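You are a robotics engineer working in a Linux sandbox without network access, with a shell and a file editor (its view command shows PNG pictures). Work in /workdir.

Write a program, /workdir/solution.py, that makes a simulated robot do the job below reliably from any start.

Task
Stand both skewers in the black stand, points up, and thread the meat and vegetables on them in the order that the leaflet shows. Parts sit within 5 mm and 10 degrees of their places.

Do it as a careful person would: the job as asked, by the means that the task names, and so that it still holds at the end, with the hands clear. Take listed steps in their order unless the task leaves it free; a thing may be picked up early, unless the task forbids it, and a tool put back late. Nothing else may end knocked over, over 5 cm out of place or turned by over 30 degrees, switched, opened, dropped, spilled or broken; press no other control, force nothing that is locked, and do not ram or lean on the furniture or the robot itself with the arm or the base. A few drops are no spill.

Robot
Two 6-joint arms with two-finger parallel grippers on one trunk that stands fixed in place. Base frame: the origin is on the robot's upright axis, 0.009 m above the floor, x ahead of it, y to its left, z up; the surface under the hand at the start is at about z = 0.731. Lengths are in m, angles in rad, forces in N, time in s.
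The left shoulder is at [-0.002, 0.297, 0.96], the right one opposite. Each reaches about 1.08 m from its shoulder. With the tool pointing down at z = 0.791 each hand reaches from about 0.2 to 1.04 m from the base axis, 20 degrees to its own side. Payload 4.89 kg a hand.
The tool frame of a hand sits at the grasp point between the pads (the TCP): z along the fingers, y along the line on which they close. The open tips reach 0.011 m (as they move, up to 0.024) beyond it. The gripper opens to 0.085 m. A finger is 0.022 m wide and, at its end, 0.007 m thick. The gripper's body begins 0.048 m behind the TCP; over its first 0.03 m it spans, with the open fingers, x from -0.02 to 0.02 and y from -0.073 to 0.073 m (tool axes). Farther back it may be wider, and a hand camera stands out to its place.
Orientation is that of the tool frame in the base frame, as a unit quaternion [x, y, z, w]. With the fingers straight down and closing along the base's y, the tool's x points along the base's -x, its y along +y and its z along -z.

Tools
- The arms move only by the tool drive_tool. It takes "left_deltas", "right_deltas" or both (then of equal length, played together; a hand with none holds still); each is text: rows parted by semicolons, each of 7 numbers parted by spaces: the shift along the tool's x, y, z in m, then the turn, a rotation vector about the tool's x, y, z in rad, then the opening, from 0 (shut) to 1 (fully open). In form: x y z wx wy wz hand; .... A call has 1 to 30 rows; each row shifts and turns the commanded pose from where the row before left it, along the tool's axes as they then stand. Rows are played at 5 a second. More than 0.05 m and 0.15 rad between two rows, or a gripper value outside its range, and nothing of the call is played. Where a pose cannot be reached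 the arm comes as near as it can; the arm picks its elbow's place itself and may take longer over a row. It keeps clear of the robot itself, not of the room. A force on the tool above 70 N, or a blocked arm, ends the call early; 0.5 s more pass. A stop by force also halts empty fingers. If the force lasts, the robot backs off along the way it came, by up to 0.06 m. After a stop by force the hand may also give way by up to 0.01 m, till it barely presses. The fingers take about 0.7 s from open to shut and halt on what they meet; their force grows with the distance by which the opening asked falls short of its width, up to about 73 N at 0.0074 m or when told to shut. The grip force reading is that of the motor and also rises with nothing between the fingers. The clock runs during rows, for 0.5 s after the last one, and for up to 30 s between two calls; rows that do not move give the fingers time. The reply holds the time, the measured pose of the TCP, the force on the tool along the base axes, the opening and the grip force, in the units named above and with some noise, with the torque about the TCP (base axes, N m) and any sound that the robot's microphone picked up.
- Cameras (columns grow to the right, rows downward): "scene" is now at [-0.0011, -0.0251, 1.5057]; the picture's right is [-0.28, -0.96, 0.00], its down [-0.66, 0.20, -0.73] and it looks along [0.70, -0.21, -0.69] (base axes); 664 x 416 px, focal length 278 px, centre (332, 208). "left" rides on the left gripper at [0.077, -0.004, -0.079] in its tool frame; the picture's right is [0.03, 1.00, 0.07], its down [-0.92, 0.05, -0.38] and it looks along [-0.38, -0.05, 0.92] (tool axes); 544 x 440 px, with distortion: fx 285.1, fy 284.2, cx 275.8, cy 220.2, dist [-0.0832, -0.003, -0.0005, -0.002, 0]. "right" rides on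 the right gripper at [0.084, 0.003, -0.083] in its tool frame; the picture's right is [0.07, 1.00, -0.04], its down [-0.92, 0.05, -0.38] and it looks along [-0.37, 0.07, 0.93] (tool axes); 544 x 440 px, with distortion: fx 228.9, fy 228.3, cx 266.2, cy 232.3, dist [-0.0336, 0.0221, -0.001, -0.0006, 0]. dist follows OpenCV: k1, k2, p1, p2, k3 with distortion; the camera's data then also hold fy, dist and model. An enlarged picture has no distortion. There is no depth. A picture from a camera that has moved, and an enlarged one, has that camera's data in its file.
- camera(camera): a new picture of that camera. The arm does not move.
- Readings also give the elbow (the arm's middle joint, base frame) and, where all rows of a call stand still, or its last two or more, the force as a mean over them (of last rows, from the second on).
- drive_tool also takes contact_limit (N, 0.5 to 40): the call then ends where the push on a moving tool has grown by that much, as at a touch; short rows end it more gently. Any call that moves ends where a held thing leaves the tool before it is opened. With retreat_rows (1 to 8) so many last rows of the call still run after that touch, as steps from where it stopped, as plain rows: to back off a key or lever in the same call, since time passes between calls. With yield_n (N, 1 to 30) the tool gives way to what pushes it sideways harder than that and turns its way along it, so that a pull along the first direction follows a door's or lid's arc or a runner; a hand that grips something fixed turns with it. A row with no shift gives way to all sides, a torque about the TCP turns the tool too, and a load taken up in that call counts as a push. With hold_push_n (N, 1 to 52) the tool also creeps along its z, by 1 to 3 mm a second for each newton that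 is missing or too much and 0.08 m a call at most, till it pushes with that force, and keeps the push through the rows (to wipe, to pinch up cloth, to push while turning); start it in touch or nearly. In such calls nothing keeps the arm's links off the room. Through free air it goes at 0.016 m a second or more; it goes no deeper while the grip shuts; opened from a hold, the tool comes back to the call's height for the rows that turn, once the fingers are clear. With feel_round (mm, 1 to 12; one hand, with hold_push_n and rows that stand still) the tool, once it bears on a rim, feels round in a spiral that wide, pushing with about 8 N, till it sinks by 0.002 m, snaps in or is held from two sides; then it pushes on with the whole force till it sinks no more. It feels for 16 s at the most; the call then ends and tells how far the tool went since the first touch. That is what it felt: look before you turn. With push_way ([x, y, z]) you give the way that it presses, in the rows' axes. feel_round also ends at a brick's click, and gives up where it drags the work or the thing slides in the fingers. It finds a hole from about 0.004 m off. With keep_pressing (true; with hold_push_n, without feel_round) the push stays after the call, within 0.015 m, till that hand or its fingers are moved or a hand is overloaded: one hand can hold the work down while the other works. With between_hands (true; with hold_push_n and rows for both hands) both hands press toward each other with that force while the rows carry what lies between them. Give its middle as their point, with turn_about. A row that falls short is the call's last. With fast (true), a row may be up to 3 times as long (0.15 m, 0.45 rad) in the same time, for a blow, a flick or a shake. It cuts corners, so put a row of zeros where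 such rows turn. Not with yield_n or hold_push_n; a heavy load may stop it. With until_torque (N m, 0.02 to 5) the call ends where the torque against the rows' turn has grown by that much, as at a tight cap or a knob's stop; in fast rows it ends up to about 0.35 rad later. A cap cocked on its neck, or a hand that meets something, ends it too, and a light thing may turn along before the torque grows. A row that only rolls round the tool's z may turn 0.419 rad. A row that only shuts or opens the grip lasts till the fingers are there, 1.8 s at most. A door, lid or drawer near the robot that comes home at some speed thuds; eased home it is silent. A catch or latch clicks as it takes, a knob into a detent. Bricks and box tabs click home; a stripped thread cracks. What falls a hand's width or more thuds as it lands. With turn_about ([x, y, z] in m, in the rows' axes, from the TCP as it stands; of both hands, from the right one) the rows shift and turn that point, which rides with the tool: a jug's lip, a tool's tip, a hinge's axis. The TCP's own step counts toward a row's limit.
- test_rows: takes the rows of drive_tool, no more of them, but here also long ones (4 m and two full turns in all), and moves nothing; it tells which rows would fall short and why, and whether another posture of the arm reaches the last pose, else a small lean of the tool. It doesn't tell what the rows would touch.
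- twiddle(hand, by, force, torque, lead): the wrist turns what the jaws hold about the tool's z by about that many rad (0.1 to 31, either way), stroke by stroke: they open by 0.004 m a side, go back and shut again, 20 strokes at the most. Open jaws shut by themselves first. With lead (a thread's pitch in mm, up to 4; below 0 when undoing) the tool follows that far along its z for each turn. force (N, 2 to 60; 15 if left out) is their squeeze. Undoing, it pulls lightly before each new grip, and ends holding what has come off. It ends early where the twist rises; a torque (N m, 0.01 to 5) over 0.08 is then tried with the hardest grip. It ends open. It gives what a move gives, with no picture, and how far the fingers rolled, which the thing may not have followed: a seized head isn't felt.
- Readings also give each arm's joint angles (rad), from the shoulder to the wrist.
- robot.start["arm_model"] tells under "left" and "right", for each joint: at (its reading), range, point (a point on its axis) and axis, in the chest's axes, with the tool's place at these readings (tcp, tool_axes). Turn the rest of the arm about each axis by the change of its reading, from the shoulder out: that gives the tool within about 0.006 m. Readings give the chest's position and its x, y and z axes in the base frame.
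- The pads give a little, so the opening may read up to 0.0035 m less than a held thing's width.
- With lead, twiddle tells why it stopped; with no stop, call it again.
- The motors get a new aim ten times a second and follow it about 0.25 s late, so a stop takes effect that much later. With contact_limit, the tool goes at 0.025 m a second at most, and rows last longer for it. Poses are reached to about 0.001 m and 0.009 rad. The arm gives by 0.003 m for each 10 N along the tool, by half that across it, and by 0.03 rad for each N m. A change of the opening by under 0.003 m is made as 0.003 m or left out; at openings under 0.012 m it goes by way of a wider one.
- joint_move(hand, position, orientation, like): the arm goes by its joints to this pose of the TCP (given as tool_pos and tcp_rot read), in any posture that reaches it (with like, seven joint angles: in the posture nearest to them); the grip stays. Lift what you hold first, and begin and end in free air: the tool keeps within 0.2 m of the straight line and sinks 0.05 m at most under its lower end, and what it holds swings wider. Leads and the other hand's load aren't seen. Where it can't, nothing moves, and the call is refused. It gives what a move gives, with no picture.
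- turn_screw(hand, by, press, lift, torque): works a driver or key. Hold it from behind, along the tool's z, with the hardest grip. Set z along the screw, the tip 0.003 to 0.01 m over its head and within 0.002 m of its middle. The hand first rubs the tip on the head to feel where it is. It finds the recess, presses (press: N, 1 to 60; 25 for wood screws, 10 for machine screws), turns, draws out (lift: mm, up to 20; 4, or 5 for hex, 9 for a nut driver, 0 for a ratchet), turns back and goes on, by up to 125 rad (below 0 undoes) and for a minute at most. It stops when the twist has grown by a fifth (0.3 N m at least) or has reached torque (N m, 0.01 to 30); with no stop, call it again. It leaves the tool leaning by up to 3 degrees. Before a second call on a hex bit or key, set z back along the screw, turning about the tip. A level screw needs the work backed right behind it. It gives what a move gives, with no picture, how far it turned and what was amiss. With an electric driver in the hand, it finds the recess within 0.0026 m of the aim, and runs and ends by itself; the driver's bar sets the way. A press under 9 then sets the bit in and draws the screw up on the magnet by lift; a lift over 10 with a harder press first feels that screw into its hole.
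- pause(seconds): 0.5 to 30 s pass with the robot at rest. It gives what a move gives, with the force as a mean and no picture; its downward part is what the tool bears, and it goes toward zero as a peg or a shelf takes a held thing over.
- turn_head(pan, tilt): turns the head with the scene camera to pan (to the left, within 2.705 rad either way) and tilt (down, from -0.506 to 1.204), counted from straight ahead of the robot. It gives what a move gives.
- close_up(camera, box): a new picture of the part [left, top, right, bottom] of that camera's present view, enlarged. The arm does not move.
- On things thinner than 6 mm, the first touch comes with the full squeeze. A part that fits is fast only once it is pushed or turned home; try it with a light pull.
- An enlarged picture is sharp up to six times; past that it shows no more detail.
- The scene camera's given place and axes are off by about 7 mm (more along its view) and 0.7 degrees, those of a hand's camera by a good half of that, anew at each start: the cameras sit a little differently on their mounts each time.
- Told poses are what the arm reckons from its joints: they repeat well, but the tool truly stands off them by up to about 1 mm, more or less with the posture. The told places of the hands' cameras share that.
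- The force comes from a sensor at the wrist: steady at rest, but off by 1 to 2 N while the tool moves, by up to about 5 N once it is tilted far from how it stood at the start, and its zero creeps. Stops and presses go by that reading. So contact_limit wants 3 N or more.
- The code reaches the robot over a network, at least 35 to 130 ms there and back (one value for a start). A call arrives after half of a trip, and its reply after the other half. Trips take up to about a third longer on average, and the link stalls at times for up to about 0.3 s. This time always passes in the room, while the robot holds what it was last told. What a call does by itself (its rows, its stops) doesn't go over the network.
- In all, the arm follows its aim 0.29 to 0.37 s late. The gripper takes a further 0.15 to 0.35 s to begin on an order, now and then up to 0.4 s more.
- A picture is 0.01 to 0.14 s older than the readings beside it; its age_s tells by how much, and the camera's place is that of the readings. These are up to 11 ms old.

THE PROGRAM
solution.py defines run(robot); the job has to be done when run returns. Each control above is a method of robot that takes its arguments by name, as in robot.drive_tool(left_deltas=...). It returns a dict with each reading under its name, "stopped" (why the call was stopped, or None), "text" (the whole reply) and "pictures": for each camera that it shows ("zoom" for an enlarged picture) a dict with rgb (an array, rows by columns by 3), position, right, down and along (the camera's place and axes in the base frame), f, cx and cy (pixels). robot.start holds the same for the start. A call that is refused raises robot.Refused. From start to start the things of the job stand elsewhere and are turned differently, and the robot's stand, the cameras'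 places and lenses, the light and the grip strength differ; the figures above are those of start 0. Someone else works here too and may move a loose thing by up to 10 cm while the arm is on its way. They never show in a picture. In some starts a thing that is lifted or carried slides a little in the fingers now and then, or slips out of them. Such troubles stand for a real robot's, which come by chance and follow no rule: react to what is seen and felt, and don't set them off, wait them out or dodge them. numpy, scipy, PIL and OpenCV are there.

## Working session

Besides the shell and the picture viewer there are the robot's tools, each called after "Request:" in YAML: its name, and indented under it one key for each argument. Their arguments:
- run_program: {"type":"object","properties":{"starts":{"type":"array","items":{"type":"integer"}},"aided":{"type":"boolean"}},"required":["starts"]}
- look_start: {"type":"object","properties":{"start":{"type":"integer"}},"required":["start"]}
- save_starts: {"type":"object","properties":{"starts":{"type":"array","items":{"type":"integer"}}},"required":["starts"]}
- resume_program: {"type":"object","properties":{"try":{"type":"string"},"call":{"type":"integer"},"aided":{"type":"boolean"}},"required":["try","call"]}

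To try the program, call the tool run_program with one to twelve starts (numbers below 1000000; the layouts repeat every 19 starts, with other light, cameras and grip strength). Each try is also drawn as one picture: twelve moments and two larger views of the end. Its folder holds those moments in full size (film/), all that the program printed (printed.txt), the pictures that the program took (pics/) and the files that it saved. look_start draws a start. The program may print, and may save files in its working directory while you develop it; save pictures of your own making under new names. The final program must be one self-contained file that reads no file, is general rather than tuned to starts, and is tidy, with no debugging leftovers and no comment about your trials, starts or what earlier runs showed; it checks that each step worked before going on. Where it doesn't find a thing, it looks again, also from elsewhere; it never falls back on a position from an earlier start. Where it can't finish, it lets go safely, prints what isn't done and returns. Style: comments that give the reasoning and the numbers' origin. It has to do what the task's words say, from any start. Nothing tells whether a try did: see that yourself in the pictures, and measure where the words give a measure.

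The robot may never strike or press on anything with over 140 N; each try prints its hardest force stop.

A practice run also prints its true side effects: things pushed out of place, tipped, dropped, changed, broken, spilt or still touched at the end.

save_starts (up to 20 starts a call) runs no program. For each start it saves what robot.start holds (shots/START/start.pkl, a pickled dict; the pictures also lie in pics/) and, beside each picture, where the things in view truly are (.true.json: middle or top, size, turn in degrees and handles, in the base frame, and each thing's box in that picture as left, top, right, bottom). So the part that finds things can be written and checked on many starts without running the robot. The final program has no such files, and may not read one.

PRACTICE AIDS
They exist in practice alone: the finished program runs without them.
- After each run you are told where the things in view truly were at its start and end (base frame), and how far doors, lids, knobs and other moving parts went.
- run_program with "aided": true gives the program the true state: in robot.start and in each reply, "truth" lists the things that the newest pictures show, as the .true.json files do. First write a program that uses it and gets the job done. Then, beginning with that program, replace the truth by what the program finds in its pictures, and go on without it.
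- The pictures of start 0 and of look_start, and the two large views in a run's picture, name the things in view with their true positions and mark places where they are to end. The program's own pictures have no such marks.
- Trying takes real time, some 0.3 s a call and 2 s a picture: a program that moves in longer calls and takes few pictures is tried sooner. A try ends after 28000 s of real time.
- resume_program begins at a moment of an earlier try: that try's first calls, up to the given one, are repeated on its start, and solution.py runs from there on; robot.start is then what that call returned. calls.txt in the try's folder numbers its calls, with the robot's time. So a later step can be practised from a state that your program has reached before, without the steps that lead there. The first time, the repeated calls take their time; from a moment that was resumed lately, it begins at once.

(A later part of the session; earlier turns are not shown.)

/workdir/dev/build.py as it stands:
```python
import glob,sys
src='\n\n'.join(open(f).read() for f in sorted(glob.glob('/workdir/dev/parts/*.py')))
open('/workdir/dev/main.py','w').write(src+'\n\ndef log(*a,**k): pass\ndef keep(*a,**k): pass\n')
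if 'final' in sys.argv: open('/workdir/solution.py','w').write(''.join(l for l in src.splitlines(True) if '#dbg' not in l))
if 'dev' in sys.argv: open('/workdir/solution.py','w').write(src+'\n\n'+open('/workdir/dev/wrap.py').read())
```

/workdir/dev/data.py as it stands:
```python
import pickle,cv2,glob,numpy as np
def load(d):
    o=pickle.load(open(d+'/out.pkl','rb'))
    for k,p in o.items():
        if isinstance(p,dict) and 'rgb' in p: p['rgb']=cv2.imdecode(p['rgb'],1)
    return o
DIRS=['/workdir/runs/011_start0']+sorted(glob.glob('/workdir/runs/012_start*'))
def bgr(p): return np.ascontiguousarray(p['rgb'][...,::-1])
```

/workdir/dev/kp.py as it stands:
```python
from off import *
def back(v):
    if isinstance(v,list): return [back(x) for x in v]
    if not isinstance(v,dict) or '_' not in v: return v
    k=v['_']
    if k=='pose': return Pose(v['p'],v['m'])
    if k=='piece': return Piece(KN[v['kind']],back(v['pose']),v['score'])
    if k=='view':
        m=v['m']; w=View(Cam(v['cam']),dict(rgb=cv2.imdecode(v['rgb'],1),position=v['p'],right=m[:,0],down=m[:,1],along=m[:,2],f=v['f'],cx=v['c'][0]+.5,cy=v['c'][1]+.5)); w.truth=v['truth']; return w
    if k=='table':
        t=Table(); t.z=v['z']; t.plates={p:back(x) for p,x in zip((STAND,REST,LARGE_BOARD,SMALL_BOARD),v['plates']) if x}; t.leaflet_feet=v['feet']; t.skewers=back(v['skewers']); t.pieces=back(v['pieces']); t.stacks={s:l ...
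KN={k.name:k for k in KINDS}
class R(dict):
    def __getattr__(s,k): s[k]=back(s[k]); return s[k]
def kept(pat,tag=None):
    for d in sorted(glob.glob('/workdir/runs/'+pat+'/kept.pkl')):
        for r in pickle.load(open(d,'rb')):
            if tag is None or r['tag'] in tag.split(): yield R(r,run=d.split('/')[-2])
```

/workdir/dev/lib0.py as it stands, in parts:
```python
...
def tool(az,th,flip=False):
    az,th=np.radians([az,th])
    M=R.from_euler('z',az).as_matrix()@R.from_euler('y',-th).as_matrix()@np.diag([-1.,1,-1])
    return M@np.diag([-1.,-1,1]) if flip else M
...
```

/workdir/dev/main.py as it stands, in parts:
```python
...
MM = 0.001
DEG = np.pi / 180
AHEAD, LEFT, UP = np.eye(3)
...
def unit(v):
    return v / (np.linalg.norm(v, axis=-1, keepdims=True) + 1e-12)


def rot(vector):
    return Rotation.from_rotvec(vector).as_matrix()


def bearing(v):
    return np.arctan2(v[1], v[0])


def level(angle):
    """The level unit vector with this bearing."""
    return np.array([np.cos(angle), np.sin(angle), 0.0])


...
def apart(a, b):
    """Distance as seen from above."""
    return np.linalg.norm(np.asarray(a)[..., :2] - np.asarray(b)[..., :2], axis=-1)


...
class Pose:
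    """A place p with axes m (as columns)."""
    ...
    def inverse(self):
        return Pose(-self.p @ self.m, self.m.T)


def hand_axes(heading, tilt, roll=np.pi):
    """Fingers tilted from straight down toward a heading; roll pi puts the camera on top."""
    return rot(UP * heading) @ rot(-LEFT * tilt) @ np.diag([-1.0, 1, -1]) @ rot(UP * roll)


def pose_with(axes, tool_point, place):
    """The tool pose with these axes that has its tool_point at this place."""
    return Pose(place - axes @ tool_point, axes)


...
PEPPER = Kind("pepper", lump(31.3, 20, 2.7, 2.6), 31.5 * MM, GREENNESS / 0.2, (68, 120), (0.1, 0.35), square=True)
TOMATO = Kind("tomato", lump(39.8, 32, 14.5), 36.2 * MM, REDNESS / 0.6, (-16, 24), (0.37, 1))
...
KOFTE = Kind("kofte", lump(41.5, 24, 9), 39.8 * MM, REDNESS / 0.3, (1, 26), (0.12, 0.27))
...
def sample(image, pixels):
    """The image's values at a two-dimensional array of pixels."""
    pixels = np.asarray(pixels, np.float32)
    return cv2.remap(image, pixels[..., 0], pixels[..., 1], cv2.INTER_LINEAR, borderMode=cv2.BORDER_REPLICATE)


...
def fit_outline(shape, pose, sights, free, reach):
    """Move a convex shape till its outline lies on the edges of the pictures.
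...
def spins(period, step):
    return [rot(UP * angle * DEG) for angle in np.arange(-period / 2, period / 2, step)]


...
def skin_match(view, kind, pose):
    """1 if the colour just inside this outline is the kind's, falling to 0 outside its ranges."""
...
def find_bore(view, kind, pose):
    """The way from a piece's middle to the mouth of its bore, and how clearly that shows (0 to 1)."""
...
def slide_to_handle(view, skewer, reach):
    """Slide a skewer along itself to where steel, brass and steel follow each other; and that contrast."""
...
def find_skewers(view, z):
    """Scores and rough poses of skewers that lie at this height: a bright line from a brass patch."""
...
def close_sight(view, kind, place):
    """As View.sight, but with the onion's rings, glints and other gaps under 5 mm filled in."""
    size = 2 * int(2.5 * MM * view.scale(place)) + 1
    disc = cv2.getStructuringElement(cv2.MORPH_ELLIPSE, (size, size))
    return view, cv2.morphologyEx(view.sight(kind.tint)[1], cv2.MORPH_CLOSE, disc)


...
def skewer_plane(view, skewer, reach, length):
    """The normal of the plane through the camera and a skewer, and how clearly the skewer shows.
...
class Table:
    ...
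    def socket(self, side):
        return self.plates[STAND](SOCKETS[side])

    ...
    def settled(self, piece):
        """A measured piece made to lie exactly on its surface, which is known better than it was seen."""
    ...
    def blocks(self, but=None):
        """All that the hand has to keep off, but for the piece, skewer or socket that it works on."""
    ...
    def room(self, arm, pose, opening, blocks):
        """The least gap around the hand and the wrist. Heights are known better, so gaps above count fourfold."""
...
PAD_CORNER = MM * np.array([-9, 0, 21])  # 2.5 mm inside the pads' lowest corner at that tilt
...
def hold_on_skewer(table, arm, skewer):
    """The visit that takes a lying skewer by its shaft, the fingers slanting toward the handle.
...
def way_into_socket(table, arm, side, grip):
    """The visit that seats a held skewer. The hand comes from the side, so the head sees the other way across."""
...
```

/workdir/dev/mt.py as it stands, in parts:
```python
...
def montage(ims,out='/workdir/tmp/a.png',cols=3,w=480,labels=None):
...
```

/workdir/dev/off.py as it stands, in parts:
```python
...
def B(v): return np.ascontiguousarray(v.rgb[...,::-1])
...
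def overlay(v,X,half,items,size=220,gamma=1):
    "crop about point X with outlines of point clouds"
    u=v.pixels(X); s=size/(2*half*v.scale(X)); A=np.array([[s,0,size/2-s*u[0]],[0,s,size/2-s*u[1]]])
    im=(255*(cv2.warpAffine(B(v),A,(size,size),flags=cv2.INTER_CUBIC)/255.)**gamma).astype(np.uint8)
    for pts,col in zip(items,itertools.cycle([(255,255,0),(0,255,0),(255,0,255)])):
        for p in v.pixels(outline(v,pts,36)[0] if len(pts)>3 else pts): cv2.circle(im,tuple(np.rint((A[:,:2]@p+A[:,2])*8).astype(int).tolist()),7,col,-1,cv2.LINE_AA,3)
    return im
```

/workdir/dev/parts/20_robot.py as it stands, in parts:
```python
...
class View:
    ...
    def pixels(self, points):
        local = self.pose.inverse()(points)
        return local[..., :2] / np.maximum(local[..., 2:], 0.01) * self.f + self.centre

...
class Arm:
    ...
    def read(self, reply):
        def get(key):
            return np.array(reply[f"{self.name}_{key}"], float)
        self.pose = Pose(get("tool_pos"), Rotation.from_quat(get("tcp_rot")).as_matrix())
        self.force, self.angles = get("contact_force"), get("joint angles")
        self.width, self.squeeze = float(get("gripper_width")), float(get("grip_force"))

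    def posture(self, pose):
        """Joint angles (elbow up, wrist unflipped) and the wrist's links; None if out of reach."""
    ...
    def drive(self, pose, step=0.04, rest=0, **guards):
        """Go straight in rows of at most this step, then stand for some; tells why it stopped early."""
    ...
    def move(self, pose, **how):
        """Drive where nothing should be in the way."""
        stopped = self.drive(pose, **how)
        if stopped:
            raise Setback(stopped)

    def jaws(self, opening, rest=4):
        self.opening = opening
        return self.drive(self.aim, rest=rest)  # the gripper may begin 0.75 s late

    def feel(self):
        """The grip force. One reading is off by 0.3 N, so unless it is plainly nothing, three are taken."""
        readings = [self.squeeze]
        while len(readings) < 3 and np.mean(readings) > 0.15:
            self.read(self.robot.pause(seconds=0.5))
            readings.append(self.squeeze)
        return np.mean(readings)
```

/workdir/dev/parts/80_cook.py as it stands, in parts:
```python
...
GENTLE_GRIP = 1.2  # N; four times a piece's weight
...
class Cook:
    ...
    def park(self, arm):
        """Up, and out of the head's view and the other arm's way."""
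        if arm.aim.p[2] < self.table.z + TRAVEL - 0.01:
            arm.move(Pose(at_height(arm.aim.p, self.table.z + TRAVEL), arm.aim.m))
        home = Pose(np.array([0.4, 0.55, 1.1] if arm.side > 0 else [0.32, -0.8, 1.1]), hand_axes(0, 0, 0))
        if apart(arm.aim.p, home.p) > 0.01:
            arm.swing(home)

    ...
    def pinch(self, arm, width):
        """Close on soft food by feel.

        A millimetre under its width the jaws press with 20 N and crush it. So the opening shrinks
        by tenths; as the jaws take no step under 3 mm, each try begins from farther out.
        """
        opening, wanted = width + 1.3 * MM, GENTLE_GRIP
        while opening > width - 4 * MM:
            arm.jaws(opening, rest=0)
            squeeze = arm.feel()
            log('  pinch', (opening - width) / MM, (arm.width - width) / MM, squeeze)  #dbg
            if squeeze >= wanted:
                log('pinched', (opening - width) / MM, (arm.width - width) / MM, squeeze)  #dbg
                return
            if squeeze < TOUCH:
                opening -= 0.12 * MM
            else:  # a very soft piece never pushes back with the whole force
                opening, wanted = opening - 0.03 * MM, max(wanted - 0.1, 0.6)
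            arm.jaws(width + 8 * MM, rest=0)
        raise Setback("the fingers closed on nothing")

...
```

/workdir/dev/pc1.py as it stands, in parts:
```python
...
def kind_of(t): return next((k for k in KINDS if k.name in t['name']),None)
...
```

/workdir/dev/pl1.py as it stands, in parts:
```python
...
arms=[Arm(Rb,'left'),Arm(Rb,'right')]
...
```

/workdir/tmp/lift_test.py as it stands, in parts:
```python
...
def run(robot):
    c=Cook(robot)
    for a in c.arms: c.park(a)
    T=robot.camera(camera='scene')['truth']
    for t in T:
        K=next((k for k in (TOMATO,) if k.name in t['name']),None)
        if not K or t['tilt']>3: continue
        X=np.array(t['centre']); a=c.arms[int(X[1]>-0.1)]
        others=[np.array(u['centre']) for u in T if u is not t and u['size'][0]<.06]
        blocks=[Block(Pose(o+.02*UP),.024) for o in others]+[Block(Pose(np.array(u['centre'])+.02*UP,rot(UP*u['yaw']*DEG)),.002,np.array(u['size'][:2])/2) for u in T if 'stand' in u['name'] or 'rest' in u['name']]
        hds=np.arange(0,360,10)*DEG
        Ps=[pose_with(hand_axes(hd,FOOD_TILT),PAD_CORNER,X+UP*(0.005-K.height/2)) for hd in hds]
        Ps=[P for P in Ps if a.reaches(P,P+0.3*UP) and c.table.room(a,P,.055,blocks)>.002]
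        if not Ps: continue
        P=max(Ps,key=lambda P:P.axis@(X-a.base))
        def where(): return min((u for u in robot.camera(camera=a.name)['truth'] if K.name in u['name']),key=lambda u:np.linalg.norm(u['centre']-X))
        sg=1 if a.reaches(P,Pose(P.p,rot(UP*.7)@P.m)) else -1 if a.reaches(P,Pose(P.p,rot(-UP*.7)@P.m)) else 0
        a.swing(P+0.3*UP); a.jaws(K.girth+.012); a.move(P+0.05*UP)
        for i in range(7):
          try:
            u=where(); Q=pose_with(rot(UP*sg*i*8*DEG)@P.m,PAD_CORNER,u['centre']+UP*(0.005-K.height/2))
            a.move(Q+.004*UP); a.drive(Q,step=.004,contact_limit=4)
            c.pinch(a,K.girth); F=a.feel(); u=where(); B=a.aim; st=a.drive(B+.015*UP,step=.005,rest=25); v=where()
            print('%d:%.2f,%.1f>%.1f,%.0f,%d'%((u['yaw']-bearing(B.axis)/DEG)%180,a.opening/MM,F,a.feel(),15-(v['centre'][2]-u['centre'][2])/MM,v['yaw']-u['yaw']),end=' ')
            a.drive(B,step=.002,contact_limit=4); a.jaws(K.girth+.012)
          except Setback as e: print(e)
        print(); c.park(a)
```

```bash
cd /workdir/dev && cat > gp5.py <<'E'
import pickle,glob,numpy as np
from scipy.optimize import differential_evolution
def sim(x,w):
    W,k,rho,ph=x; tau=ph; out=[]
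    for a in w:
        tau=tau+np.round(a-tau); d=max(W-tau,0); out.append(d); tau+=d*(1-rho)
    return np.array(out)
for d in sorted(glob.glob('../runs/027*/o.pkl')):
  for name,arm,g,rec,lifts in pickle.load(open(d,'rb')):
    w=np.array([r[0] for r in rec]); F=np.array([(r[2][3]+r[3][3])/2 for r in rec]); M=np.array([(r[2][2]+r[3][2])/2 for r in rec]); O=np.array([r[1][2] for r in rec])
    print(d[-9:-6],name[:3],len(w),'F',' '.join('%.1f'%f for f in F[-14:]),'| m-a',' '.join('%.1f'%f for f in (M-w)[-6:]),'| tau-a',' '.join('%.1f'%f for f in ((O-w+.5)%1-.5)[-6:]),'dt %.1f'%(rec[-1][2][0]-rec[-1][1][0]),rec[-1][2][1])
E
python gp5.py
```

```text
106 tom 52 F 0.4 0.9 0.9 0.6 1.0 0.7 0.3 0.6 0.7 3.0 0.5 2.8 0.9 0.1 | m-a 0.5 -0.7 0.6 -0.7 0.7 -0.1 | tau-a 0.1 0.5 0.2 -0.5 0.3 -0.4 dt 1.7 True
106 tom 26 F 0.8 1.1 1.6 1.2 0.8 1.3 1.1 1.1 1.2 0.9 1.1 0.9 1.0 0.0 | m-a 0.6 0.2 0.7 1.2 0.3 0.3 | tau-a -0.1 0.5 -0.0 -0.5 0.1 -0.4 dt 1.9 True
110 pep 48 F 1.4 1.3 2.6 2.3 1.9 3.2 2.5 2.1 3.9 2.6 1.9 3.3 9.6 0.1 | m-a 0.2 0.6 0.6 0.3 -0.5 -0.0 | tau-a -0.4 0.2 -0.3 -0.3 0.3 0.3 dt 1.8 True
110 tom 81 F 7.2 2.2 7.2 2.4 7.2 2.5 7.9 3.1 7.2 7.6 7.5 7.7 7.1 0.1 | m-a -0.3 -0.3 -0.3 -0.2 -0.2 0.3 | tau-a 0.5 0.3 0.3 0.4 0.4 -0.4 dt 1.9 True
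110 kof 47 F 2.1 1.6 3.7 2.2 1.5 3.5 2.8 4.5 2.5 1.8 3.2 2.2 4.8 0.1 | m-a 0.6 1.1 0.7 1.2 0.7 0.1 | tau-a 0.3 -0.3 -0.2 0.4 -0.2 0.5 dt 1.9 True
110 kof 49 F 2.0 1.3 3.4 10.6 3.0 2.2 4.2 10.4 11.2 10.3 11.0 10.4 10.6 0.1 | m-a 0.3 0.3 0.4 0.4 0.4 0.5 | tau-a 0.3 0.1 0.4 0.2 0.4 0.5 dt 2.0 True
110 tom 54 F 2.2 1.5 1.4 3.3 1.9 1.5 1.6 3.0 2.2 7.1 2.9 8.6 2.9 0.6 | m-a 0.5 -0.7 0.6 -0.6 0.3 0.4 | tau-a 0.1 0.4 0.2 0.2 0.0 0.2 dt 2.0 True
113 tom 43 F 0.6 2.6 1.5 1.3 2.4 1.5 3.1 1.6 2.5 1.6 3.2 2.0 3.1 15.9 | m-a 0.6 0.7 0.7 0.7 0.8 -0.5 | tau-a -0.5 0.1 -0.4 0.1 -0.3 0.2 dt 1.1 False
113 kof 51 F 2.6 1.3 0.3 2.1 1.4 0.9 1.9 1.4 2.8 1.9 3.2 1.6 3.5 0.1 | m-a 0.4 0.8 0.5 0.9 0.5 0.6 | tau-a -0.4 0.2 -0.3 0.3 -0.3 -0.4 dt 1.9 True
113 kof 46 F 1.1 2.1 1.6 2.3 1.6 1.3 2.3 1.6 2.8 1.4 3.1 7.4 6.8 0.1 | m-a 0.4 0.9 0.5 -0.2 -0.2 1.9 | tau-a -0.1 0.1 -0.4 0.2 0.2 -0.3 dt 2.1 True
113 tom 35 F 2.1 1.4 0.8 2.6 1.6 0.7 2.4 1.5 2.5 1.8 3.0 2.0 3.0 18.6 | m-a 0.2 0.7 0.3 0.8 0.3 -1.3 | tau-a -0.4 0.1 -0.3 0.2 -0.3 0.3 dt 1.3 False
117 pep 58 F 2.3 1.9 2.2 2.0 2.2 1.8 2.0 2.0 2.3 2.7 2.5 1.9 2.5 1.2 | m-a 1.0 1.1 1.1 1.1 1.2 5.4 | tau-a -0.1 -0.0 -0.0 0.0 0.1 0.1 dt 2.7 True
117 tom 35 F 1.9 2.0 1.9 1.9 2.2 1.9 1.9 2.2 1.9 2.2 2.4 2.1 2.4 2.1 | m-a 1.2 1.2 1.2 1.3 1.3 1.3 | tau-a -0.2 -0.2 -0.2 -0.1 -0.1 -0.1 dt 2.1 True
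117 kof 44 F 2.5 2.3 2.3 2.3 2.2 2.1 2.1 2.1 2.4 1.9 2.3 2.3 2.1 3.9 | m-a 0.8 0.8 0.8 0.9 0.9 0.6 | tau-a -0.1 -0.1 -0.1 -0.0 -0.0 0.0 dt 2.0 False
117 kof 31 F 2.2 2.5 2.2 1.9 2.2 1.9 1.9 2.5 2.5 2.5 2.3 2.4 2.2 3.7 | m-a 1.0 1.0 1.1 1.1 1.1 3.9 | tau-a 0.1 0.1 0.2 0.2 0.2 0.3 dt 2.2 False
117 tom 38 F 2.2 2.5 2.1 2.4 2.4 2.4 2.0 2.4 2.0 2.4 2.2 2.4 2.3 6.2 | m-a 1.1 1.1 1.2 1.2 1.2 5.2 | tau-a -0.1 -0.1 -0.0 -0.0 0.0 0.1 dt 2.1 True
```

```bash
cd /workdir && python - <<'E'
p='dev/parts/80_cook.py'; s=open(p).read()
s=s.replace("width + 1.3 * MM, GENTLE_GRIP","width + 1.3 * MM, 0.4 + arm.strength / 36").replace("max(wanted - 0.1, 0.6)","wanted * 0.985")
open(p,'w').write(s)
s=open('tmp/lift_test.py').read()
s=s.replace("(TOMATO,)","(TOMATO,KOFTE,PEPPER)").replace("hds=np.arange(0,360,10)*DEG","hds=[t['yaw']*DEG+k*np.pi/2 for k in range(4)] if K.square else np.arange(0,360,10)*DEG")
s=s.replace("for a in c.arms: c.park(a)","for a in c.arms: c.park(a); a.jaws(0); a.strength=a.feel(); print('%.0f'%a.strength,a.width,end=' '); a.jaws(.06)\n    if a.strength<15: return")
a=s.index("        for i in range(7):")
s=s[:a]+'''        print('|',K.name[:3],end=' ')
        for i in range(5 if K is TOMATO else 2):
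          try:
            u=where(); Q=pose_with(rot(UP*sg*i*8*DEG*(not K.square))@P.m,PAD_CORNER,u['centre']+UP*(0.005-K.height/2))
            a.move(Q+.004*UP); a.drive(Q,step=.004,contact_limit=4)
            c.pinch(a,K.girth); F=a.feel(); u=where(); B=a.aim; st=a.drive(B+.015*UP,step=.015,rest=25); v=where()
            print('%.1f,%.1f,%.0f'%((a.opening-K.girth)/MM,F,15-(v['centre'][2]-u['centre'][2])/MM),end=' ')
            a.drive(B,step=.002,contact_limit=4); a.jaws(K.girth+.012)
          except Setback as e: print('X',end=' '); break
        c.park(a)
'''
open('solution.py','w').write(s)
E
python dev/build.py
```

```text
(no output)
```

Request:
run_program:
  starts: [203,106,110,117,204]
  aided: true

```text
start 203: the program ran to its end; ended at 1190 s after 914 calls; force stops 0; side effects: none; picture: runs/033_start203/film.png
truly, at the start (base frame, m): skewer stand middle [0.878, -0.087, 0.754], turned -101.0 degrees; steel skewer middle [0.693, -0.093, 0.763], turned -169.0 degrees; steel skewer middle [0.752, -0.088, 0.763], turned -169.0 degrees; red onion round middle [0.694, -0.386, 0.744], turned 98.0 degrees; lamb cube middle [0.821, 0.078, 0.76], turned 74.0 degrees; green pepper chunk middle [0.838, -0.311, 0.756], turned 103.0 degrees; lamb cube middle [0.94, 0.351, 0.75], turned 170.0 degrees; small tomato middle [0.975, -0.281, 0.752], turned 83.0 degrees; aubergine round middle [0.905, -0.306, 0.759], turned -100.0 degrees; kofte ball middle [0.704, 0.136, 0.758], turned 168.0 degrees; aubergine round middle [0.873, -0.576, 0.749], turned 162.0 degrees; kofte ball middle [0.773, 0.372, 0.748], turned -130.0 degrees; small tomato middle [0.688, -0.279, 0.752], turned 161.0 degrees; vegetable board middle [0.88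, -0.376, 0.741], turned -75.0 degrees; skewer rest middle [0.72, -0.066, 0.751], turned -85.0 degrees; meat board middle [0.787, 0.178, 0.741], turned -107.0 degrees
truly, at the end (base frame, m): skewer stand middle [0.878, -0.087, 0.754], turned -101.0 degrees; steel skewer middle [0.693, -0.093, 0.763], turned -169.0 degrees; steel skewer middle [0.752, -0.088, 0.763], turned -169.0 degrees; red onion round middle [0.694, -0.386, 0.744], turned 98.0 degrees; lamb cube middle [0.821, 0.078, 0.76], turned 74.0 degrees; green pepper chunk middle [0.838, -0.312, 0.756], turned 103.0 degrees; lamb cube middle [0.94, 0.351, 0.75], turned 170.0 degrees; small tomato middle [0.975, -0.281, 0.752], turned 83.0 degrees; aubergine round middle [0.905, -0.306, 0.759], turned -100.0 degrees; kofte ball middle [0.703, 0.134, 0.758], turned 166.0 degrees; aubergine round middle [0.873, -0.576, 0.749], turned 162.0 degrees; kofte ball middle [0.773, 0.371, 0.748], turned -130.0 degrees; small tomato middle [0.691, -0.277, 0.752], turned 159.0 degrees
54 0.0 54 0.0 | pep -0.5,2.6,-0 -0.6,2.6,-0 | kof 0.0,2.4,-0 0.7,3.1,-0 | kof 0.2,2.5,-0 0.7,2.7,-0 | tom -0.9,1.5,1 -1.2,1.4,1 -1.1,1.6,1 -1.2,1.4,-0 -0.9,1.3,-0

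start 106: the program ran to its end; ended at 947 s after 732 calls; force stops 0; side effects: none; picture: runs/033_start106/film.png
truly, at the start (base frame, m): skewer stand middle [0.872, -0.002, 0.762], turned -75.0 degrees; steel skewer middle [0.66, -0.064, 0.771], turned -160.0 degrees; steel skewer middle [0.718, -0.049, 0.771], turned -160.0 degrees; red onion round middle [0.693, -0.223, 0.752], turned 72.0 degrees; lamb cube middle [0.946, 0.333, 0.758], turned 93.0 degrees; green pepper chunk middle [0.738, -0.27, 0.76], turned 77.0 degrees; lamb cube middle [0.674, 0.126, 0.758], turned -137.0 degrees; small tomato middle [0.984, -0.215, 0.76], turned 22.0 degrees; aubergine round middle [0.859, -0.362, 0.767], turned 17.0 degrees; kofte ball middle [0.707, 0.308, 0.761], turned 74.0 degrees; aubergine round middle [0.704, -0.502, 0.757], turned 53.0 degrees; kofte ball middle [0.775, 0.367, 0.761], turned -47.0 degrees; small tomato middle [0.679, -0.301, 0.76], turned 39.0 degrees; skewer rest middle [0.683, -0.033, 0.759], turned -75.0 degrees; vegetable board middle [0.865, -0.34, 0.749], turned -78.0 degrees; meat board middle [0.84, 0.272, 0.749], turned -64.0 degrees
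truly, at the end (base frame, m): skewer stand middle [0.872, -0.002, 0.762], turned -75.0 degrees; steel skewer middle [0.66, -0.064, 0.771], turned -160.0 degrees; steel skewer middle [0.718, -0.049, 0.771], turned -160.0 degrees; red onion round middle [0.693, -0.223, 0.752], turned 72.0 degrees; lamb cube middle [0.946, 0.333, 0.758], turned 93.0 degrees; green pepper chunk middle [0.738, -0.27, 0.76], turned 77.0 degrees; lamb cube middle [0.674, 0.126, 0.758], turned -137.0 degrees; small tomato middle [0.984, -0.214, 0.76], turned 22.0 degrees; aubergine round middle [0.859, -0.362, 0.767], turned 17.0 degrees; kofte ball middle [0.707, 0.308, 0.761], turned 74.0 degrees; aubergine round middle [0.704, -0.502, 0.757], turned 53.0 degrees; kofte ball middle [0.775, 0.367, 0.761], turned -47.0 degrees; small tomato middle [0.68, -0.3, 0.76], turned 39.0 degrees
22 0.0 22 0.0 | tom -0.9,1.0,1 -0.7,0.8,1 -0.8,1.3,-0 -0.4,1.0,-0 -0.2,0.9,1 | tom -0.4,1.1,-0 -0.8,0.5,-0 -0.4,0.7,-0 -0.7,0.4,1 -0.7,0.7,-0

start 110: the program ran to its end; ended at 1686 s after 1301 calls; force stops 0; side effects: none; picture: runs/033_start110/film.png
truly, at the start (base frame, m): skewer stand middle [0.879, -0.196, 0.755], turned -93.0 degrees; steel skewer middle [0.628, -0.305, 0.764], turned 165.0 degrees; steel skewer middle [0.693, -0.308, 0.764], turned -179.0 degrees; red onion round middle [0.804, 0.167, 0.755], turned 160.0 degrees; lamb cube middle [0.616, 0.01, 0.751], turned -170.0 degrees; green pepper chunk middle [0.66, -0.451, 0.747], turned 90.0 degrees; lamb cube middle [0.683, 0.02, 0.751], turned 77.0 degrees; small tomato middle [0.642, -0.562, 0.753], turned -65.0 degrees; aubergine round middle [0.883, -0.636, 0.76], turned -134.0 degrees; kofte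 ball middle [0.997, 0.041, 0.749], turned -80.0 degrees; aubergine round middle [0.908, -0.568, 0.76], turned 39.0 degrees; kofte ball middle [0.807, -0.464, 0.759], turned -177.0 degrees; small tomato middle [0.963, -0.364, 0.753], turned -5.0 degrees; skewer rest middle [0.665, -0.281, 0.752], turned -95.0 degrees; vegetable board middle [0.854, -0.556, 0.742], turned -105.0 degrees; meat board middle [0.875, 0.088, 0.742], turned -91.0 degrees
truly, at the end (base frame, m): skewer stand middle [0.879, -0.196, 0.755], turned -93.0 degrees; steel skewer middle [0.628, -0.305, 0.764], turned 165.0 degrees; steel skewer middle [0.693, -0.308, 0.764], turned -179.0 degrees; red onion round middle [0.804, 0.167, 0.755], turned 160.0 degrees; lamb cube middle [0.616, 0.01, 0.751], turned -170.0 degrees; green pepper chunk middle [0.659, -0.451, 0.747], turned 90.0 degrees; lamb cube middle [0.683, 0.02, 0.751], turned 77.0 degrees; small tomato middle [0.644, -0.561, 0.753], turned -64.0 degrees; aubergine round middle [0.883, -0.636, 0.76], turned -134.0 degrees; kofte ball middle [0.997, 0.041, 0.749], turned -79.0 degrees; aubergine round middle [0.908, -0.568, 0.76], turned 39.0 degrees; kofte ball middle [0.808, -0.464, 0.759], turned -176.0 degrees; small tomato middle [0.965, -0.363, 0.753], turned -5.0 degrees
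61 0.0 66 0.0 | pep -0.6,2.1,-0 -0.6,2.0,-0 | tom -0.8,2.2,1 -1.0,2.4,1 -0.7,2.3,1 -0.9,2.0,1 -0.6,1.9,-0 | kof -0.7,2.8,1 -0.9,2.2,1 | kof -0.8,2.4,1 -0.9,2.3,1 | tom -0.8,2.5,1 -0.6,1.8,1 -0.4,1.9,1 -0.8,1.7,-0 -0.6,2.1,1

start 117: the program ran to its end; ended at 19 s after 10 calls; force stops 0; side effects: none; picture: runs/033_start117/film.png
truly, at the start (base frame, m): skewer stand middle [0.846, -0.235, 0.752], turned -91.0 degrees; steel skewer middle [0.615, -0.226, 0.761], turned 176.0 degrees; steel skewer middle [0.68, -0.218, 0.761], turned -171.0 degrees; red onion round middle [0.754, -0.715, 0.742], turned -170.0 degrees; lamb cube middle [0.708, 0.039, 0.758], turned 9.0 degrees; green pepper chunk middle [0.597, -0.38, 0.744], turned -124.0 degrees; lamb cube middle [0.796, -0.488, 0.758], turned -58.0 degrees; small tomato middle [0.674, -0.488, 0.75], turned -59.0 degrees; aubergine round middle [0.899, -0.535, 0.757], turned 100.0 degrees; kofte ball middle [0.904, -0.051, 0.746], turned -50.0 degrees; aubergine round middle [0.82, -0.402, 0.757], turned 178.0 degrees; kofte ball middle [0.985, 0.135, 0.746], turned 6.0 degrees; small tomato middle [0.695, -0.015, 0.76], turned 25.0 degrees; meat board middle [0.729, 0.033, 0.739], turned -79.0 degrees; skewer rest middle [0.648, -0.195, 0.749], turned -86.0 degrees
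truly, at the end (base frame, m): skewer stand middle [0.846, -0.235, 0.752], turned -91.0 degrees; steel skewer middle [0.615, -0.226, 0.761], turned 176.0 degrees; steel skewer middle [0.68, -0.218, 0.761], turned -171.0 degrees; red onion round middle [0.754, -0.715, 0.742], turned -170.0 degrees; lamb cube middle [0.708, 0.039, 0.758], turned 9.0 degrees; green pepper chunk middle [0.597, -0.38, 0.744], turned -124.0 degrees; lamb cube middle [0.796, -0.488, 0.758], turned -58.0 degrees; small tomato middle [0.674, -0.488, 0.75], turned -59.0 degrees; aubergine round middle [0.899, -0.535, 0.757], turned 100.0 degrees; kofte ball middle [0.904, -0.051, 0.746], turned -50.0 degrees; aubergine round middle [0.82, -0.402, 0.757], turned 178.0 degrees; kofte ball middle [0.985, 0.135, 0.746], turned 6.0 degrees; small tomato middle [0.695, -0.015, 0.76], turned 25.0 degrees
19 0.0 14 0.0

start 204: the program ran to its end; ended at 1244 s after 954 calls; force stops 0; side effects: none; picture: runs/033_start204/film.png
truly, at the start (base frame, m): skewer stand middle [0.911, -0.098, 0.757], turned -82.0 degrees; steel skewer middle [0.699, -0.029, 0.766], turned -160.0 degrees; steel skewer middle [0.744, -0.041, 0.766], turned -171.0 degrees; red onion round middle [0.694, -0.314, 0.747], turned -47.0 degrees; lamb cube middle [0.815, 0.069, 0.753], turned -11.0 degrees; green pepper chunk middle [0.7, -0.555, 0.749], turned 154.0 degrees; lamb cube middle [0.782, -0.403, 0.763], turned 2.0 degrees; small tomato middle [0.849, 0.296, 0.765], turned 90.0 degrees; aubergine round middle [0.924, -0.404, 0.762], turned -21.0 degrees; kofte ball middle [0.631, -0.035, 0.751], turned 92.0 degrees; aubergine round middle [0.669, -0.476, 0.752], turned 67.0 degrees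; kofte ball middle [0.8, 0.222, 0.761], turned 130.0 degrees; small tomato middle [0.7, -0.25, 0.755], turned -173.0 degrees; skewer rest middle [0.72, -0.008, 0.754], turned -92.0 degrees; meat board middle [0.845, 0.233, 0.744], turned -93.0 degrees
truly, at the end (base frame, m): skewer stand middle [0.911, -0.098, 0.757], turned -82.0 degrees; steel skewer middle [0.699, -0.029, 0.766], turned -160.0 degrees; steel skewer middle [0.744, -0.041, 0.766], turned -171.0 degrees; red onion round middle [0.694, -0.314, 0.747], turned -47.0 degrees; lamb cube middle [0.815, 0.069, 0.753], turned -11.0 degrees; green pepper chunk middle [0.7, -0.555, 0.749], turned 154.0 degrees; lamb cube middle [0.782, -0.403, 0.763], turned 2.0 degrees; small tomato middle [0.85, 0.293, 0.765], turned 90.0 degrees; aubergine round middle [0.924, -0.404, 0.762], turned -21.0 degrees; kofte ball middle [0.63, -0.036, 0.751], turned 92.0 degrees; aubergine round middle [0.669, -0.476, 0.752], turned 67.0 degrees; kofte ball middle [0.799, 0.221, 0.761], turned 130.0 degrees; small tomato middle [0.7, -0.252, 0.755], turned -173.0 degrees
21 0.0 21 0.0 | pep -0.5,1.8,-0 -0.5,1.4,-0 | tom -1.1,0.6,-0 -0.7,1.3,1 -0.9,0.9,1 -0.8,1.0,-0 -0.4,0.7,1 | kof -0.2,1.7,1 -0.6,1.5,1 | kof -0.8,1.6,1 -1.1,1.3,-0 | tom -0.5,0.9,-0 -0.1,0.8,1 -0.4,1.1,-0 -0.4,1.0,-0 -0.6,1.2,-0
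```

```bash
cd /workdir/dev && cat > st1.py <<'E'
from kp import *
import collections
def top_score(v,t,side,n):
    K=RECIPES[side][n]; c=t.socket(side)+UP*(GUARD[1]+sum(k.height for k in RECIPES[side][:n])+K.height/2)
    sight=close_sight(v,K,c)
    pose,fit=max((fit_outline(K.shape,Pose(c,m),[sight],(0,1,0,0,0,K.square),3*MM) for m in spins(90,30 if K.square else 90)),key=lambda f:f[1])
    return fit,skin_match(v,K,pose),pose
if __name__=='__main__':
  P=collections.defaultdict(list);N=collections.defaultdict(list); ims=[]
  for r in list(kept('028*','survey'))+list(kept('023*','survey')):
    t=r.table; v=r.stack
    for side in (0,1):
        s=t.socket(side); on=[x for x in v.truth if apart(x['centre'],s)<.01]
        sk=any('steel' in x['name'] for x in on) or len(on)>0; n=sum(kind_of(x) is not None for x in on)
        if n==0: (P if sk else N)['sk'].append('%.2f'%skewer_plane(v,Pose(s),4*MM,0.19)[1])
        if not sk: continue
        if n: P[side,n-1].append('%.2f*%.1f'%top_score(v,t,side,n-1)[:2])
        if n<5: N[side,n].append('%.2f*%.1f'%top_score(v,t,side,n)[:2])
    if sum(map(len,t.stacks.values())) in(6,) : ims.append(B(v)[:,130:-130])
  for k in P: print(k,'P',*sorted(set(P[k]),key=eval)[:7],'  N',*sorted(set(N[k]),key=eval)[-5:])
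  montage(ims[:6],cols=3,w=400)
E
python st1.py
```

```text
sk P 0.52 0.53 0.55 0.65 0.68 0.71 0.75   N 0.04 0.05 0.08 0.13 0.14
(0, 0) P 0.47*1.0 0.48*1.0 0.50*1.0 0.51*1.0 0.53*1.0 0.54*1.0 0.82*0.9   N 0.01*0.0 0.02*0.0 0.00*0.0
(1, 0) P 0.41*1.0 0.42*1.0 0.44*1.0 0.47*1.0 0.48*1.0 0.49*1.0 0.54*1.0   N 0.02*1.0 0.03*1.0 0.05*1.0 0.06*1.0 0.08*1.0
(0, 1) P 0.52*1.0 0.53*1.0 0.54*1.0 0.55*1.0 0.72*0.8 0.58*1.0 0.61*1.0   N 0.06*0.0 0.12*0.0 0.09*0.0 0.11*0.0 0.05*0.0
(1, 1) P 0.46*1.0 0.49*1.0 0.50*1.0 0.55*1.0 0.58*1.0 0.59*1.0 0.73*1.0   N 0.04*0.0 0.06*0.0 0.11*0.0 0.05*0.0 0.08*0.0
(0, 2) P 0.74*1.0 0.76*1.0 0.77*1.0 0.78*1.0 0.79*1.0 0.85*1.0 0.86*1.0   N 0.01*0.0 0.02*0.0 0.00*0.0
(1, 2) P 0.24*1.0 0.26*1.0 0.29*1.0 0.30*1.0 0.36*1.0 0.38*1.0 0.51*1.0   N 0.06*0.7 0.05*0.9 0.06*1.0 0.11*0.7 0.10*0.8
(0, 3) P 0.67*1.0 0.70*1.0 0.71*1.0 0.79*0.9 0.72*1.0 0.73*1.0   N 0.20*0.0 0.18*0.0 0.14*0.0 0.19*0.0
(1, 3) P 0.42*1.0 0.43*1.0 0.53*1.0 0.55*1.0 0.56*1.0 0.57*1.0 0.58*1.0   N 0.06*0.0 0.03*0.0 0.05*0.0 0.18*0.0 0.16*1.0
(0, 4) P 0.45*1.0 0.46*1.0 0.47*1.0 0.51*1.0 0.88*1.0 0.89*1.0   N 0.04*0.0 0.02*0.0 0.12*0.0 0.03*0.0 0.05*0.0
(1, 4) P 0.38*1.0 0.45*1.0 0.47*1.0 0.81*1.0   N 0.05*0.0 0.00*0.0 0.13*0.0 0.25*1.0 0.26*1.0
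```

View /workdir/tmp/a.png

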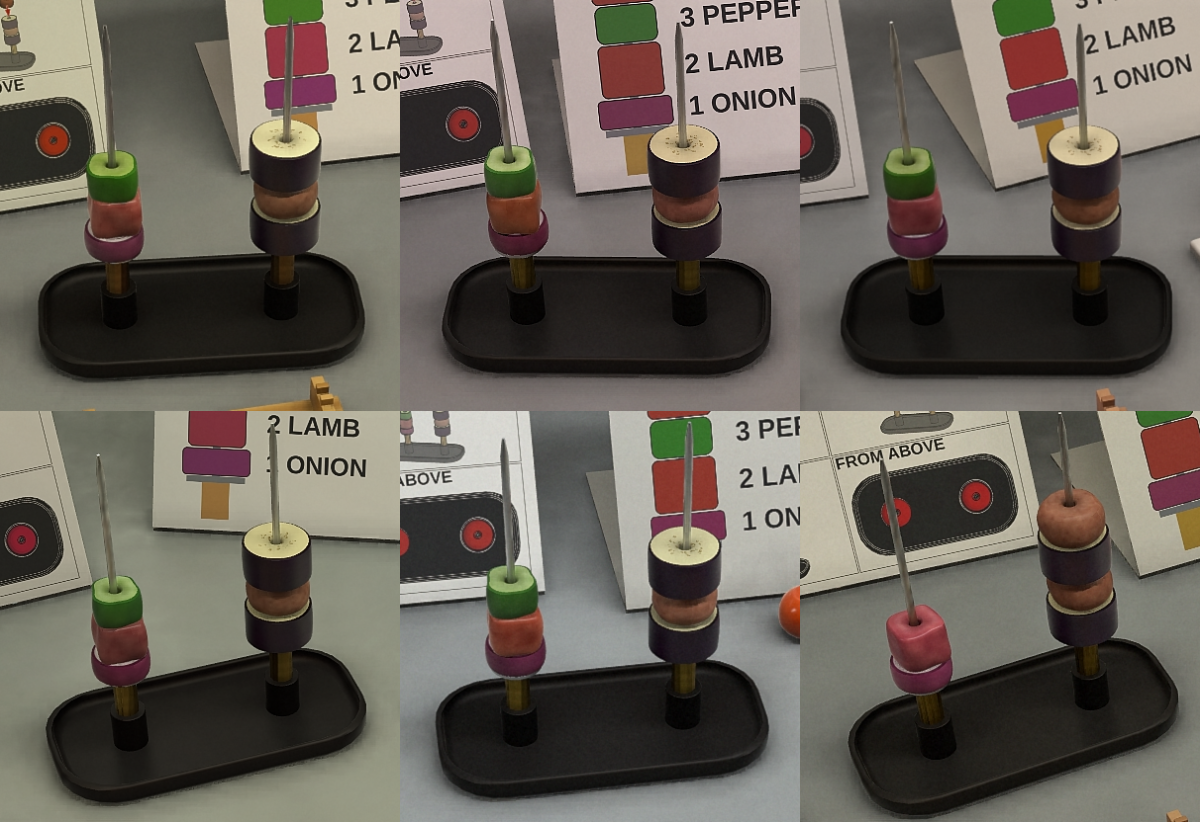

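```bash
cd /workdir/dev && cat > ih1.py <<'E'
from kp import *
R=list(kept('028*203','taken carried hover')); rows={'taken':[],'carried':[],'hover':[]}
for r in R:
    K=KN[r.kind]; P=r.tool@r.grip; rows[r.tag].append(overlay(r.view,P.p,.032,[P(K.shape)],170))
idx=[0,1,2,3,4,5,8]
montage([rows[k][i] for k in rows for i in idx],cols=7,w=170)
E
python ih1.py
```

```text
(no output)
```

View /workdir/tmp/a.png

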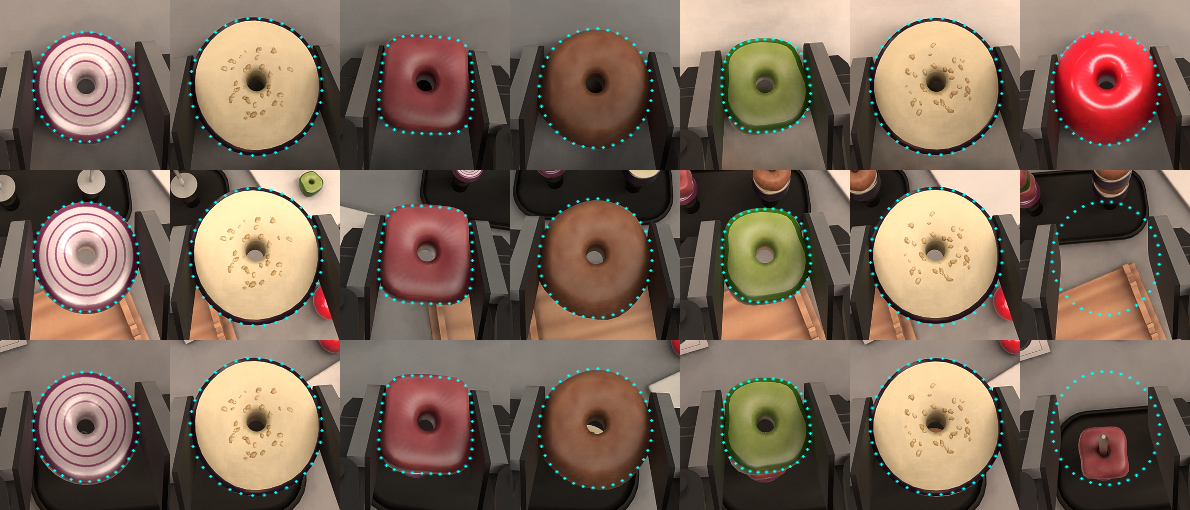

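```bash
cd /workdir/dev && cat > ih2.py <<'E'
from kp import *
import collections
def face(view,K,P):
    ring=np.array([P.p+P.axis*K.height*.4+r*P.m@level(a) for r in (.009,.011,.013) for a in np.arange(24)*np.pi/12])
    return sample(cv2.GaussianBlur(view.rgb.astype(np.float32),(0,0),3),view.pixels(ring)[None])[0]
def meas(v,K,P):
    pose,fit=fit_outline(K.shape,P,[close_sight(v,K,P.p)],(1,1,1,0,0,K.square),6*MM)
    way,clear=find_bore(v,K,pose)
    return pose,fit,way,clear
S=collections.defaultdict(list)
for r in list(kept('028*','taken carried hover'))+list(kept('023*','taken carried hover')):
    K=KN[r.kind]; P=r.tool@r.grip; pose,fit,way,clear=meas(r.view,K,P)
    f=unit(np.cross(r.tool.m[:,1],P.axis)); A=np.array([-f,r.tool.m[:,1],P.axis])
    c=A@(pose.p-P.p)/MM; m=c+A@way*(K.height/2/MM-1.5); col=face(r.view,K,P)
    if r.tag=='taken': c0,m0,col0=c,m,col; S[K.name,'taken'].append([*c,*m[:2],fit,clear,0,0]); continue
    d=np.median(np.linalg.norm(unit(col)-unit(np.median(col0,0)),axis=1)); b=np.median(col.sum(1))/np.median(col0.sum(1))
    if '203' in r.run and K is TOMATO: print('lost',fit,clear,d,b); continue
    S[K.name,r.tag].append([*(c-c0),*(m-m0)[:2],fit,clear,d,b])
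np.set_printoptions(precision=1)
for k in sorted(S):
    a=np.array(S[k]); print(k[0][:4],k[1][:5],'mean',a[:,:5].mean(0),'max',np.abs(a[:,:5]).max(0),'fit %.2f clear %.2f d %.3f b %.2f-%.2f'%(a[:,5].min(),a[:,6].min(),a[:,7].max(),a[:,8].min(),a[:,8].max()))
E
python ih2.py
```

```text
lost 0.023841886206436687 0.3037922978401184 0.51619995 0.8985419
lost 0.1267303724111877 0.5086115002632141 0.5051706 0.64381963
lost 0.11346089192449578 0.07029354572296143 0.5574032 1.0620884
lost 0.10891247837760076 0.5860385894775391 0.51761866 0.7128702
aube carri mean [-0.6 -0.8  7.4 -1.   0.1] max [ 5.7  2.1 16.3  1.9  1.5] fit 0.26 clear 0.73 d 0.022 b 0.95-1.18
aube hover mean [-5.9 -0.1 15.1 -2.4  0.1] max [ 7.5  1.  17.5  3.4  1.3] fit 0.45 clear 0.77 d 0.020 b 0.87-1.18
aube taken mean [ 0.1 -0.1  0.5 -0.1  0.1] max [0.5 0.6 1.3 0.7 0.6] fit 0.49 clear 0.72 d 0.000 b 0.00-0.00
koft carri mean [-0.2 -0.1  1.1  0.4  0.1] max [ 5.2  0.7 16.1  2.1  0.7] fit 0.40 clear 0.57 d 0.046 b 1.06-1.90
koft hover mean [-0.   0.1  0.2  1.3  0.4] max [0.3 0.5 1.1 2.3 1. ] fit 0.55 clear 0.44 d 0.029 b 0.99-1.60
koft taken mean [-0.1 -0.1  0.6  0.2 -0. ] max [0.5 1.  1.8 0.8 0.5] fit 0.45 clear 0.69 d 0.000 b 0.00-0.00
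lamb carri mean [ 0.3  0.1 -0.6  0.8  0.1] max [0.9 0.6 1.8 1.8 1.2] fit 0.60 clear 0.53 d 0.105 b 0.86-1.40
lamb hover mean [-0.1  0.1  0.5 -0.1  0. ] max [1.2 0.8 1.9 0.7 0.8] fit 0.57 clear 0.66 d 0.136 b 0.79-1.33
lamb taken mean [ 0.6 -0.  -1.4  0.6  0. ] max [1.4 0.8 3.1 0.9 1.2] fit 0.59 clear 0.48 d 0.000 b 0.00-0.00
onio carri mean [-0.2 -0.1  0.4 -0.2 -0. ] max [0.6 0.4 1.2 0.5 0.3] fit 0.59 clear 0.52 d 0.034 b 0.93-1.29
onio hover mean [-0.2 -0.1 -0.  -0.3  0. ] max [0.7 0.3 0.9 1.  0.3] fit 0.89 clear 0.92 d 0.030 b 0.83-1.06
onio taken mean [ 0.2 -0.  -1.1  0.3  0.1] max [0.5 0.4 2.1 0.4 0.3] fit 0.91 clear 0.90 d 0.000 b 0.00-0.00
pepp carri mean [ 0.  -0.1  0.4  0.6  0.1] max [0.4 0.2 0.9 1.  0.3] fit 0.76 clear 0.50 d 0.035 b 0.89-1.16
pepp hover mean [-0.   0.   0.3 -0.2  0.1] max [0.3 0.3 0.6 0.5 0.4] fit 0.73 clear 0.80 d 0.048 b 0.75-1.09
pepp taken mean [ 0.4 -0.1 -1.6  0.3  0.1] max [0.7 0.3 2.  0.4 0.3] fit 0.77 clear 0.72 d 0.000 b 0.00-0.00
toma carri mean [ 0.3 -0.1 -0.4  0.4 -0.1] max [0.7 0.2 1.2 0.8 0.3] fit 0.62 clear 0.49 d 0.076 b 0.92-1.21
toma hover mean [ 0.   0.1  0.  -0.1  0.2] max [0.3 0.6 0.6 0.5 0.7] fit 0.61 clear 0.63 d 0.065 b 0.81-1.11
toma taken mean [ 0.  -0.1  0.2  0.1  0. ] max [0.4 0.6 1.  0.5 0.4] fit 0.49 clear 0.60 d 0.000 b 0.00-0.00
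```

```bash
cd /workdir/dev && cat > d1.py <<'E'
from kp import *
from pl1 import arms
S=list(kept('028*201','survey')); t=S[1].table
print([(s.p,s.axis) for s in t.skewers])
for sk in t.skewers:
  for a in arms:
    axes = hand_axes(bearing(-sk.axis), 45 * DEG); P=pose_with(axes, PAD_MIDDLE, sk(UP * SHAFT_GRIP)); q=a.posture(P)
    h=hold_on_skewer(t,a,sk); print(a.name,q and q[0],q and t.room(a,P,.024,t.blocks(but=sk)),h and h.cost,h and way_into_socket(t,a,1,h.pose.inverse()@sk))
print([(p.kind.name[:3],p.pose.p[:2],round(p.score,2)) for p in t.pieces if p.score>.42 and apart(p.pose.p,[.7,0])<.15])
t=S[-1].table; r=list(kept('028*201','inspect'))[-1]; pc=t.settled(r.piece); print(pc.pose.p,pc.pose.m)
a=arms[1]; bl=t.blocks(but=pc)
for flip,deg in itertools.product((0,np.pi),range(0,360,10)):
    frame = pc.pose @ Pose(np.zeros(3), rot(AHEAD * flip)); axes = frame.m @ hand_axes(deg * DEG, FOOD_TILT)
    if axes[2, 2] > -0.6 or abs(axes[2, 1]) > 0.45: continue
    P=pose_with(axes, PAD_CORNER, frame(UP * (5 * MM - pc.kind.height / 2))); q=a.posture(P)
    print(flip,deg,axes[:,2],q and q[0],q and sorted((round(t.room(a,P,.04,[b])*1000,1),*b.pose.p[:2].round(2).tolist()) for b in bl)[:2])
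E
python d1.py | cut -c1-260; grep "skewer seen" ../runs/028_start201/log.txt | head -4
```

```text
[]
[('lam', array([0.67, 0.13]), np.float64(0.73))]
[ 0.74 -0.27  0.76] [[ 0.    0.25  0.97]
 [-0.    0.97 -0.25]
 [-1.    0.    0.  ]]
0 0 [-0.63  0.17 -0.75] [-0.03  1.17  0.    0.68  1.15  1.42 -2.97] [(np.float64(-3.5), 0.86, -0.34), (np.float64(4.4), 0.0, 0.0)]
0 10 [-0.6   0.29 -0.74] None None
0 20 [-0.57  0.42 -0.71] [-0.11  1.11  0.    0.83  1.23  1.21  3.02] [(np.float64(-3.5), 0.0, 0.0), (np.float64(-1.4), 0.86, -0.36)]
0 340 [-0.7  -0.08 -0.71] [ 0.04  1.32  0.    0.38  0.92  1.62 -2.69] [(np.float64(-3.5), 0.0, 0.0), (np.float64(-3.5), 0.86, -0.34)]
0 350 [-0.67  0.04 -0.74] [ 0.01  1.23  0.    0.56  1.06  1.53 -2.83] [(np.float64(-3.5), 0.86, -0.34), (np.float64(-2.8), 0.0, 0.0)]
3.141592653589793 0 [ 0.63 -0.17 -0.75] [0.12 0.81 0.   1.95 3.44 1.82 0.29] [(np.float64(-3.5), 0.68, -0.3), (np.float64(-3.4), 0.68, -0.3)]
3.141592653589793 10 [ 0.6  -0.29 -0.74] [0.18 0.82 0.   1.9  3.35 1.98 0.24] [(np.float64(-2.8), 0.0, 0.0), (np.float64(1.4), 0.86, -0.34)]
3.141592653589793 20 [ 0.57 -0.42 -0.71] [0.23 0.85 0.   1.84 3.27 2.13 0.18] [(np.float64(-3.5), 0.0, 0.0), (np.float64(1.3), 0.86, -0.34)]
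3.141592653589793 340 [ 0.7   0.08 -0.71] [-0.    0.83  0.    2.03  3.64  1.49  0.42] [(np.float64(-15.0), 0.68, -0.3), (np.float64(-15.0), 0.68, -0.3)]
3.141592653589793 350 [ 0.67 -0.04 -0.74] [0.06 0.81 0.   2.   3.54 1.65 0.35] [(np.float64(-9.4), 0.68, -0.3), (np.float64(-9.4), 0.68, -0.3)]
 100.5 skewer seen 0.432 [0.64  0.02  0.771] [ 0.242 -0.97   0.   ] 
 398.6 skewer seen 0.359 [0.697 0.034 0.771] [ 0.259 -0.966  0.   ] 
```

```bash
cd /workdir/dev && cat > d2.py <<'E'
from kp import *
ims=[]
for run in ('028*201','028*204','028*205'):
  r=next(kept(run,'survey')); X=np.mean([t['centre'] for t in r.wide.truth if 'steel' in t['name']],0)
  v=r.parts[1]; ims.append(overlay(v,X,.14,[],400))
  for v in r.parts: print(run,[(round(s,2),k.p.round(3).tolist(),round(slide_to_handle(v,k,.004)[1],2)) for s,k in find_skewers(v,r.table.z+SKEWER_ON_REST)])
montage(ims,cols=3,w=400)
E
python d2.py; grep -h "skewer seen" ../runs/028*/log.txt | awk '{printf "%s ",$4}'
```

```text
028*201 [(0.32, [0.64, 0.019, 0.771], 0.74), (0.26, [0.643, 0.02, 0.771], 0.53)]
028*201 [(0.43, [0.64, 0.02, 0.771], 0.52)]
028*201 []
028*204 [(0.72, [0.739, 0.044, 0.766], 0.91), (0.72, [0.679, 0.054, 0.766], 0.97)]
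028*204 [(0.95, [0.737, 0.044, 0.766], 0.93), (1.01, [0.679, 0.054, 0.766], 0.97)]
028*204 []
028*205 []
028*205 [(0.85, [0.661, -0.225, 0.763], 0.84), (0.88, [0.703, -0.222, 0.763], 0.9)]
028*205 []
1.01 0.996 0.979 0.432 0.359 0.983 0.763 0.203 0.916 0.887 0.856 0.901 1.01 0.953 0.97 0.884 0.851 0.752 
```

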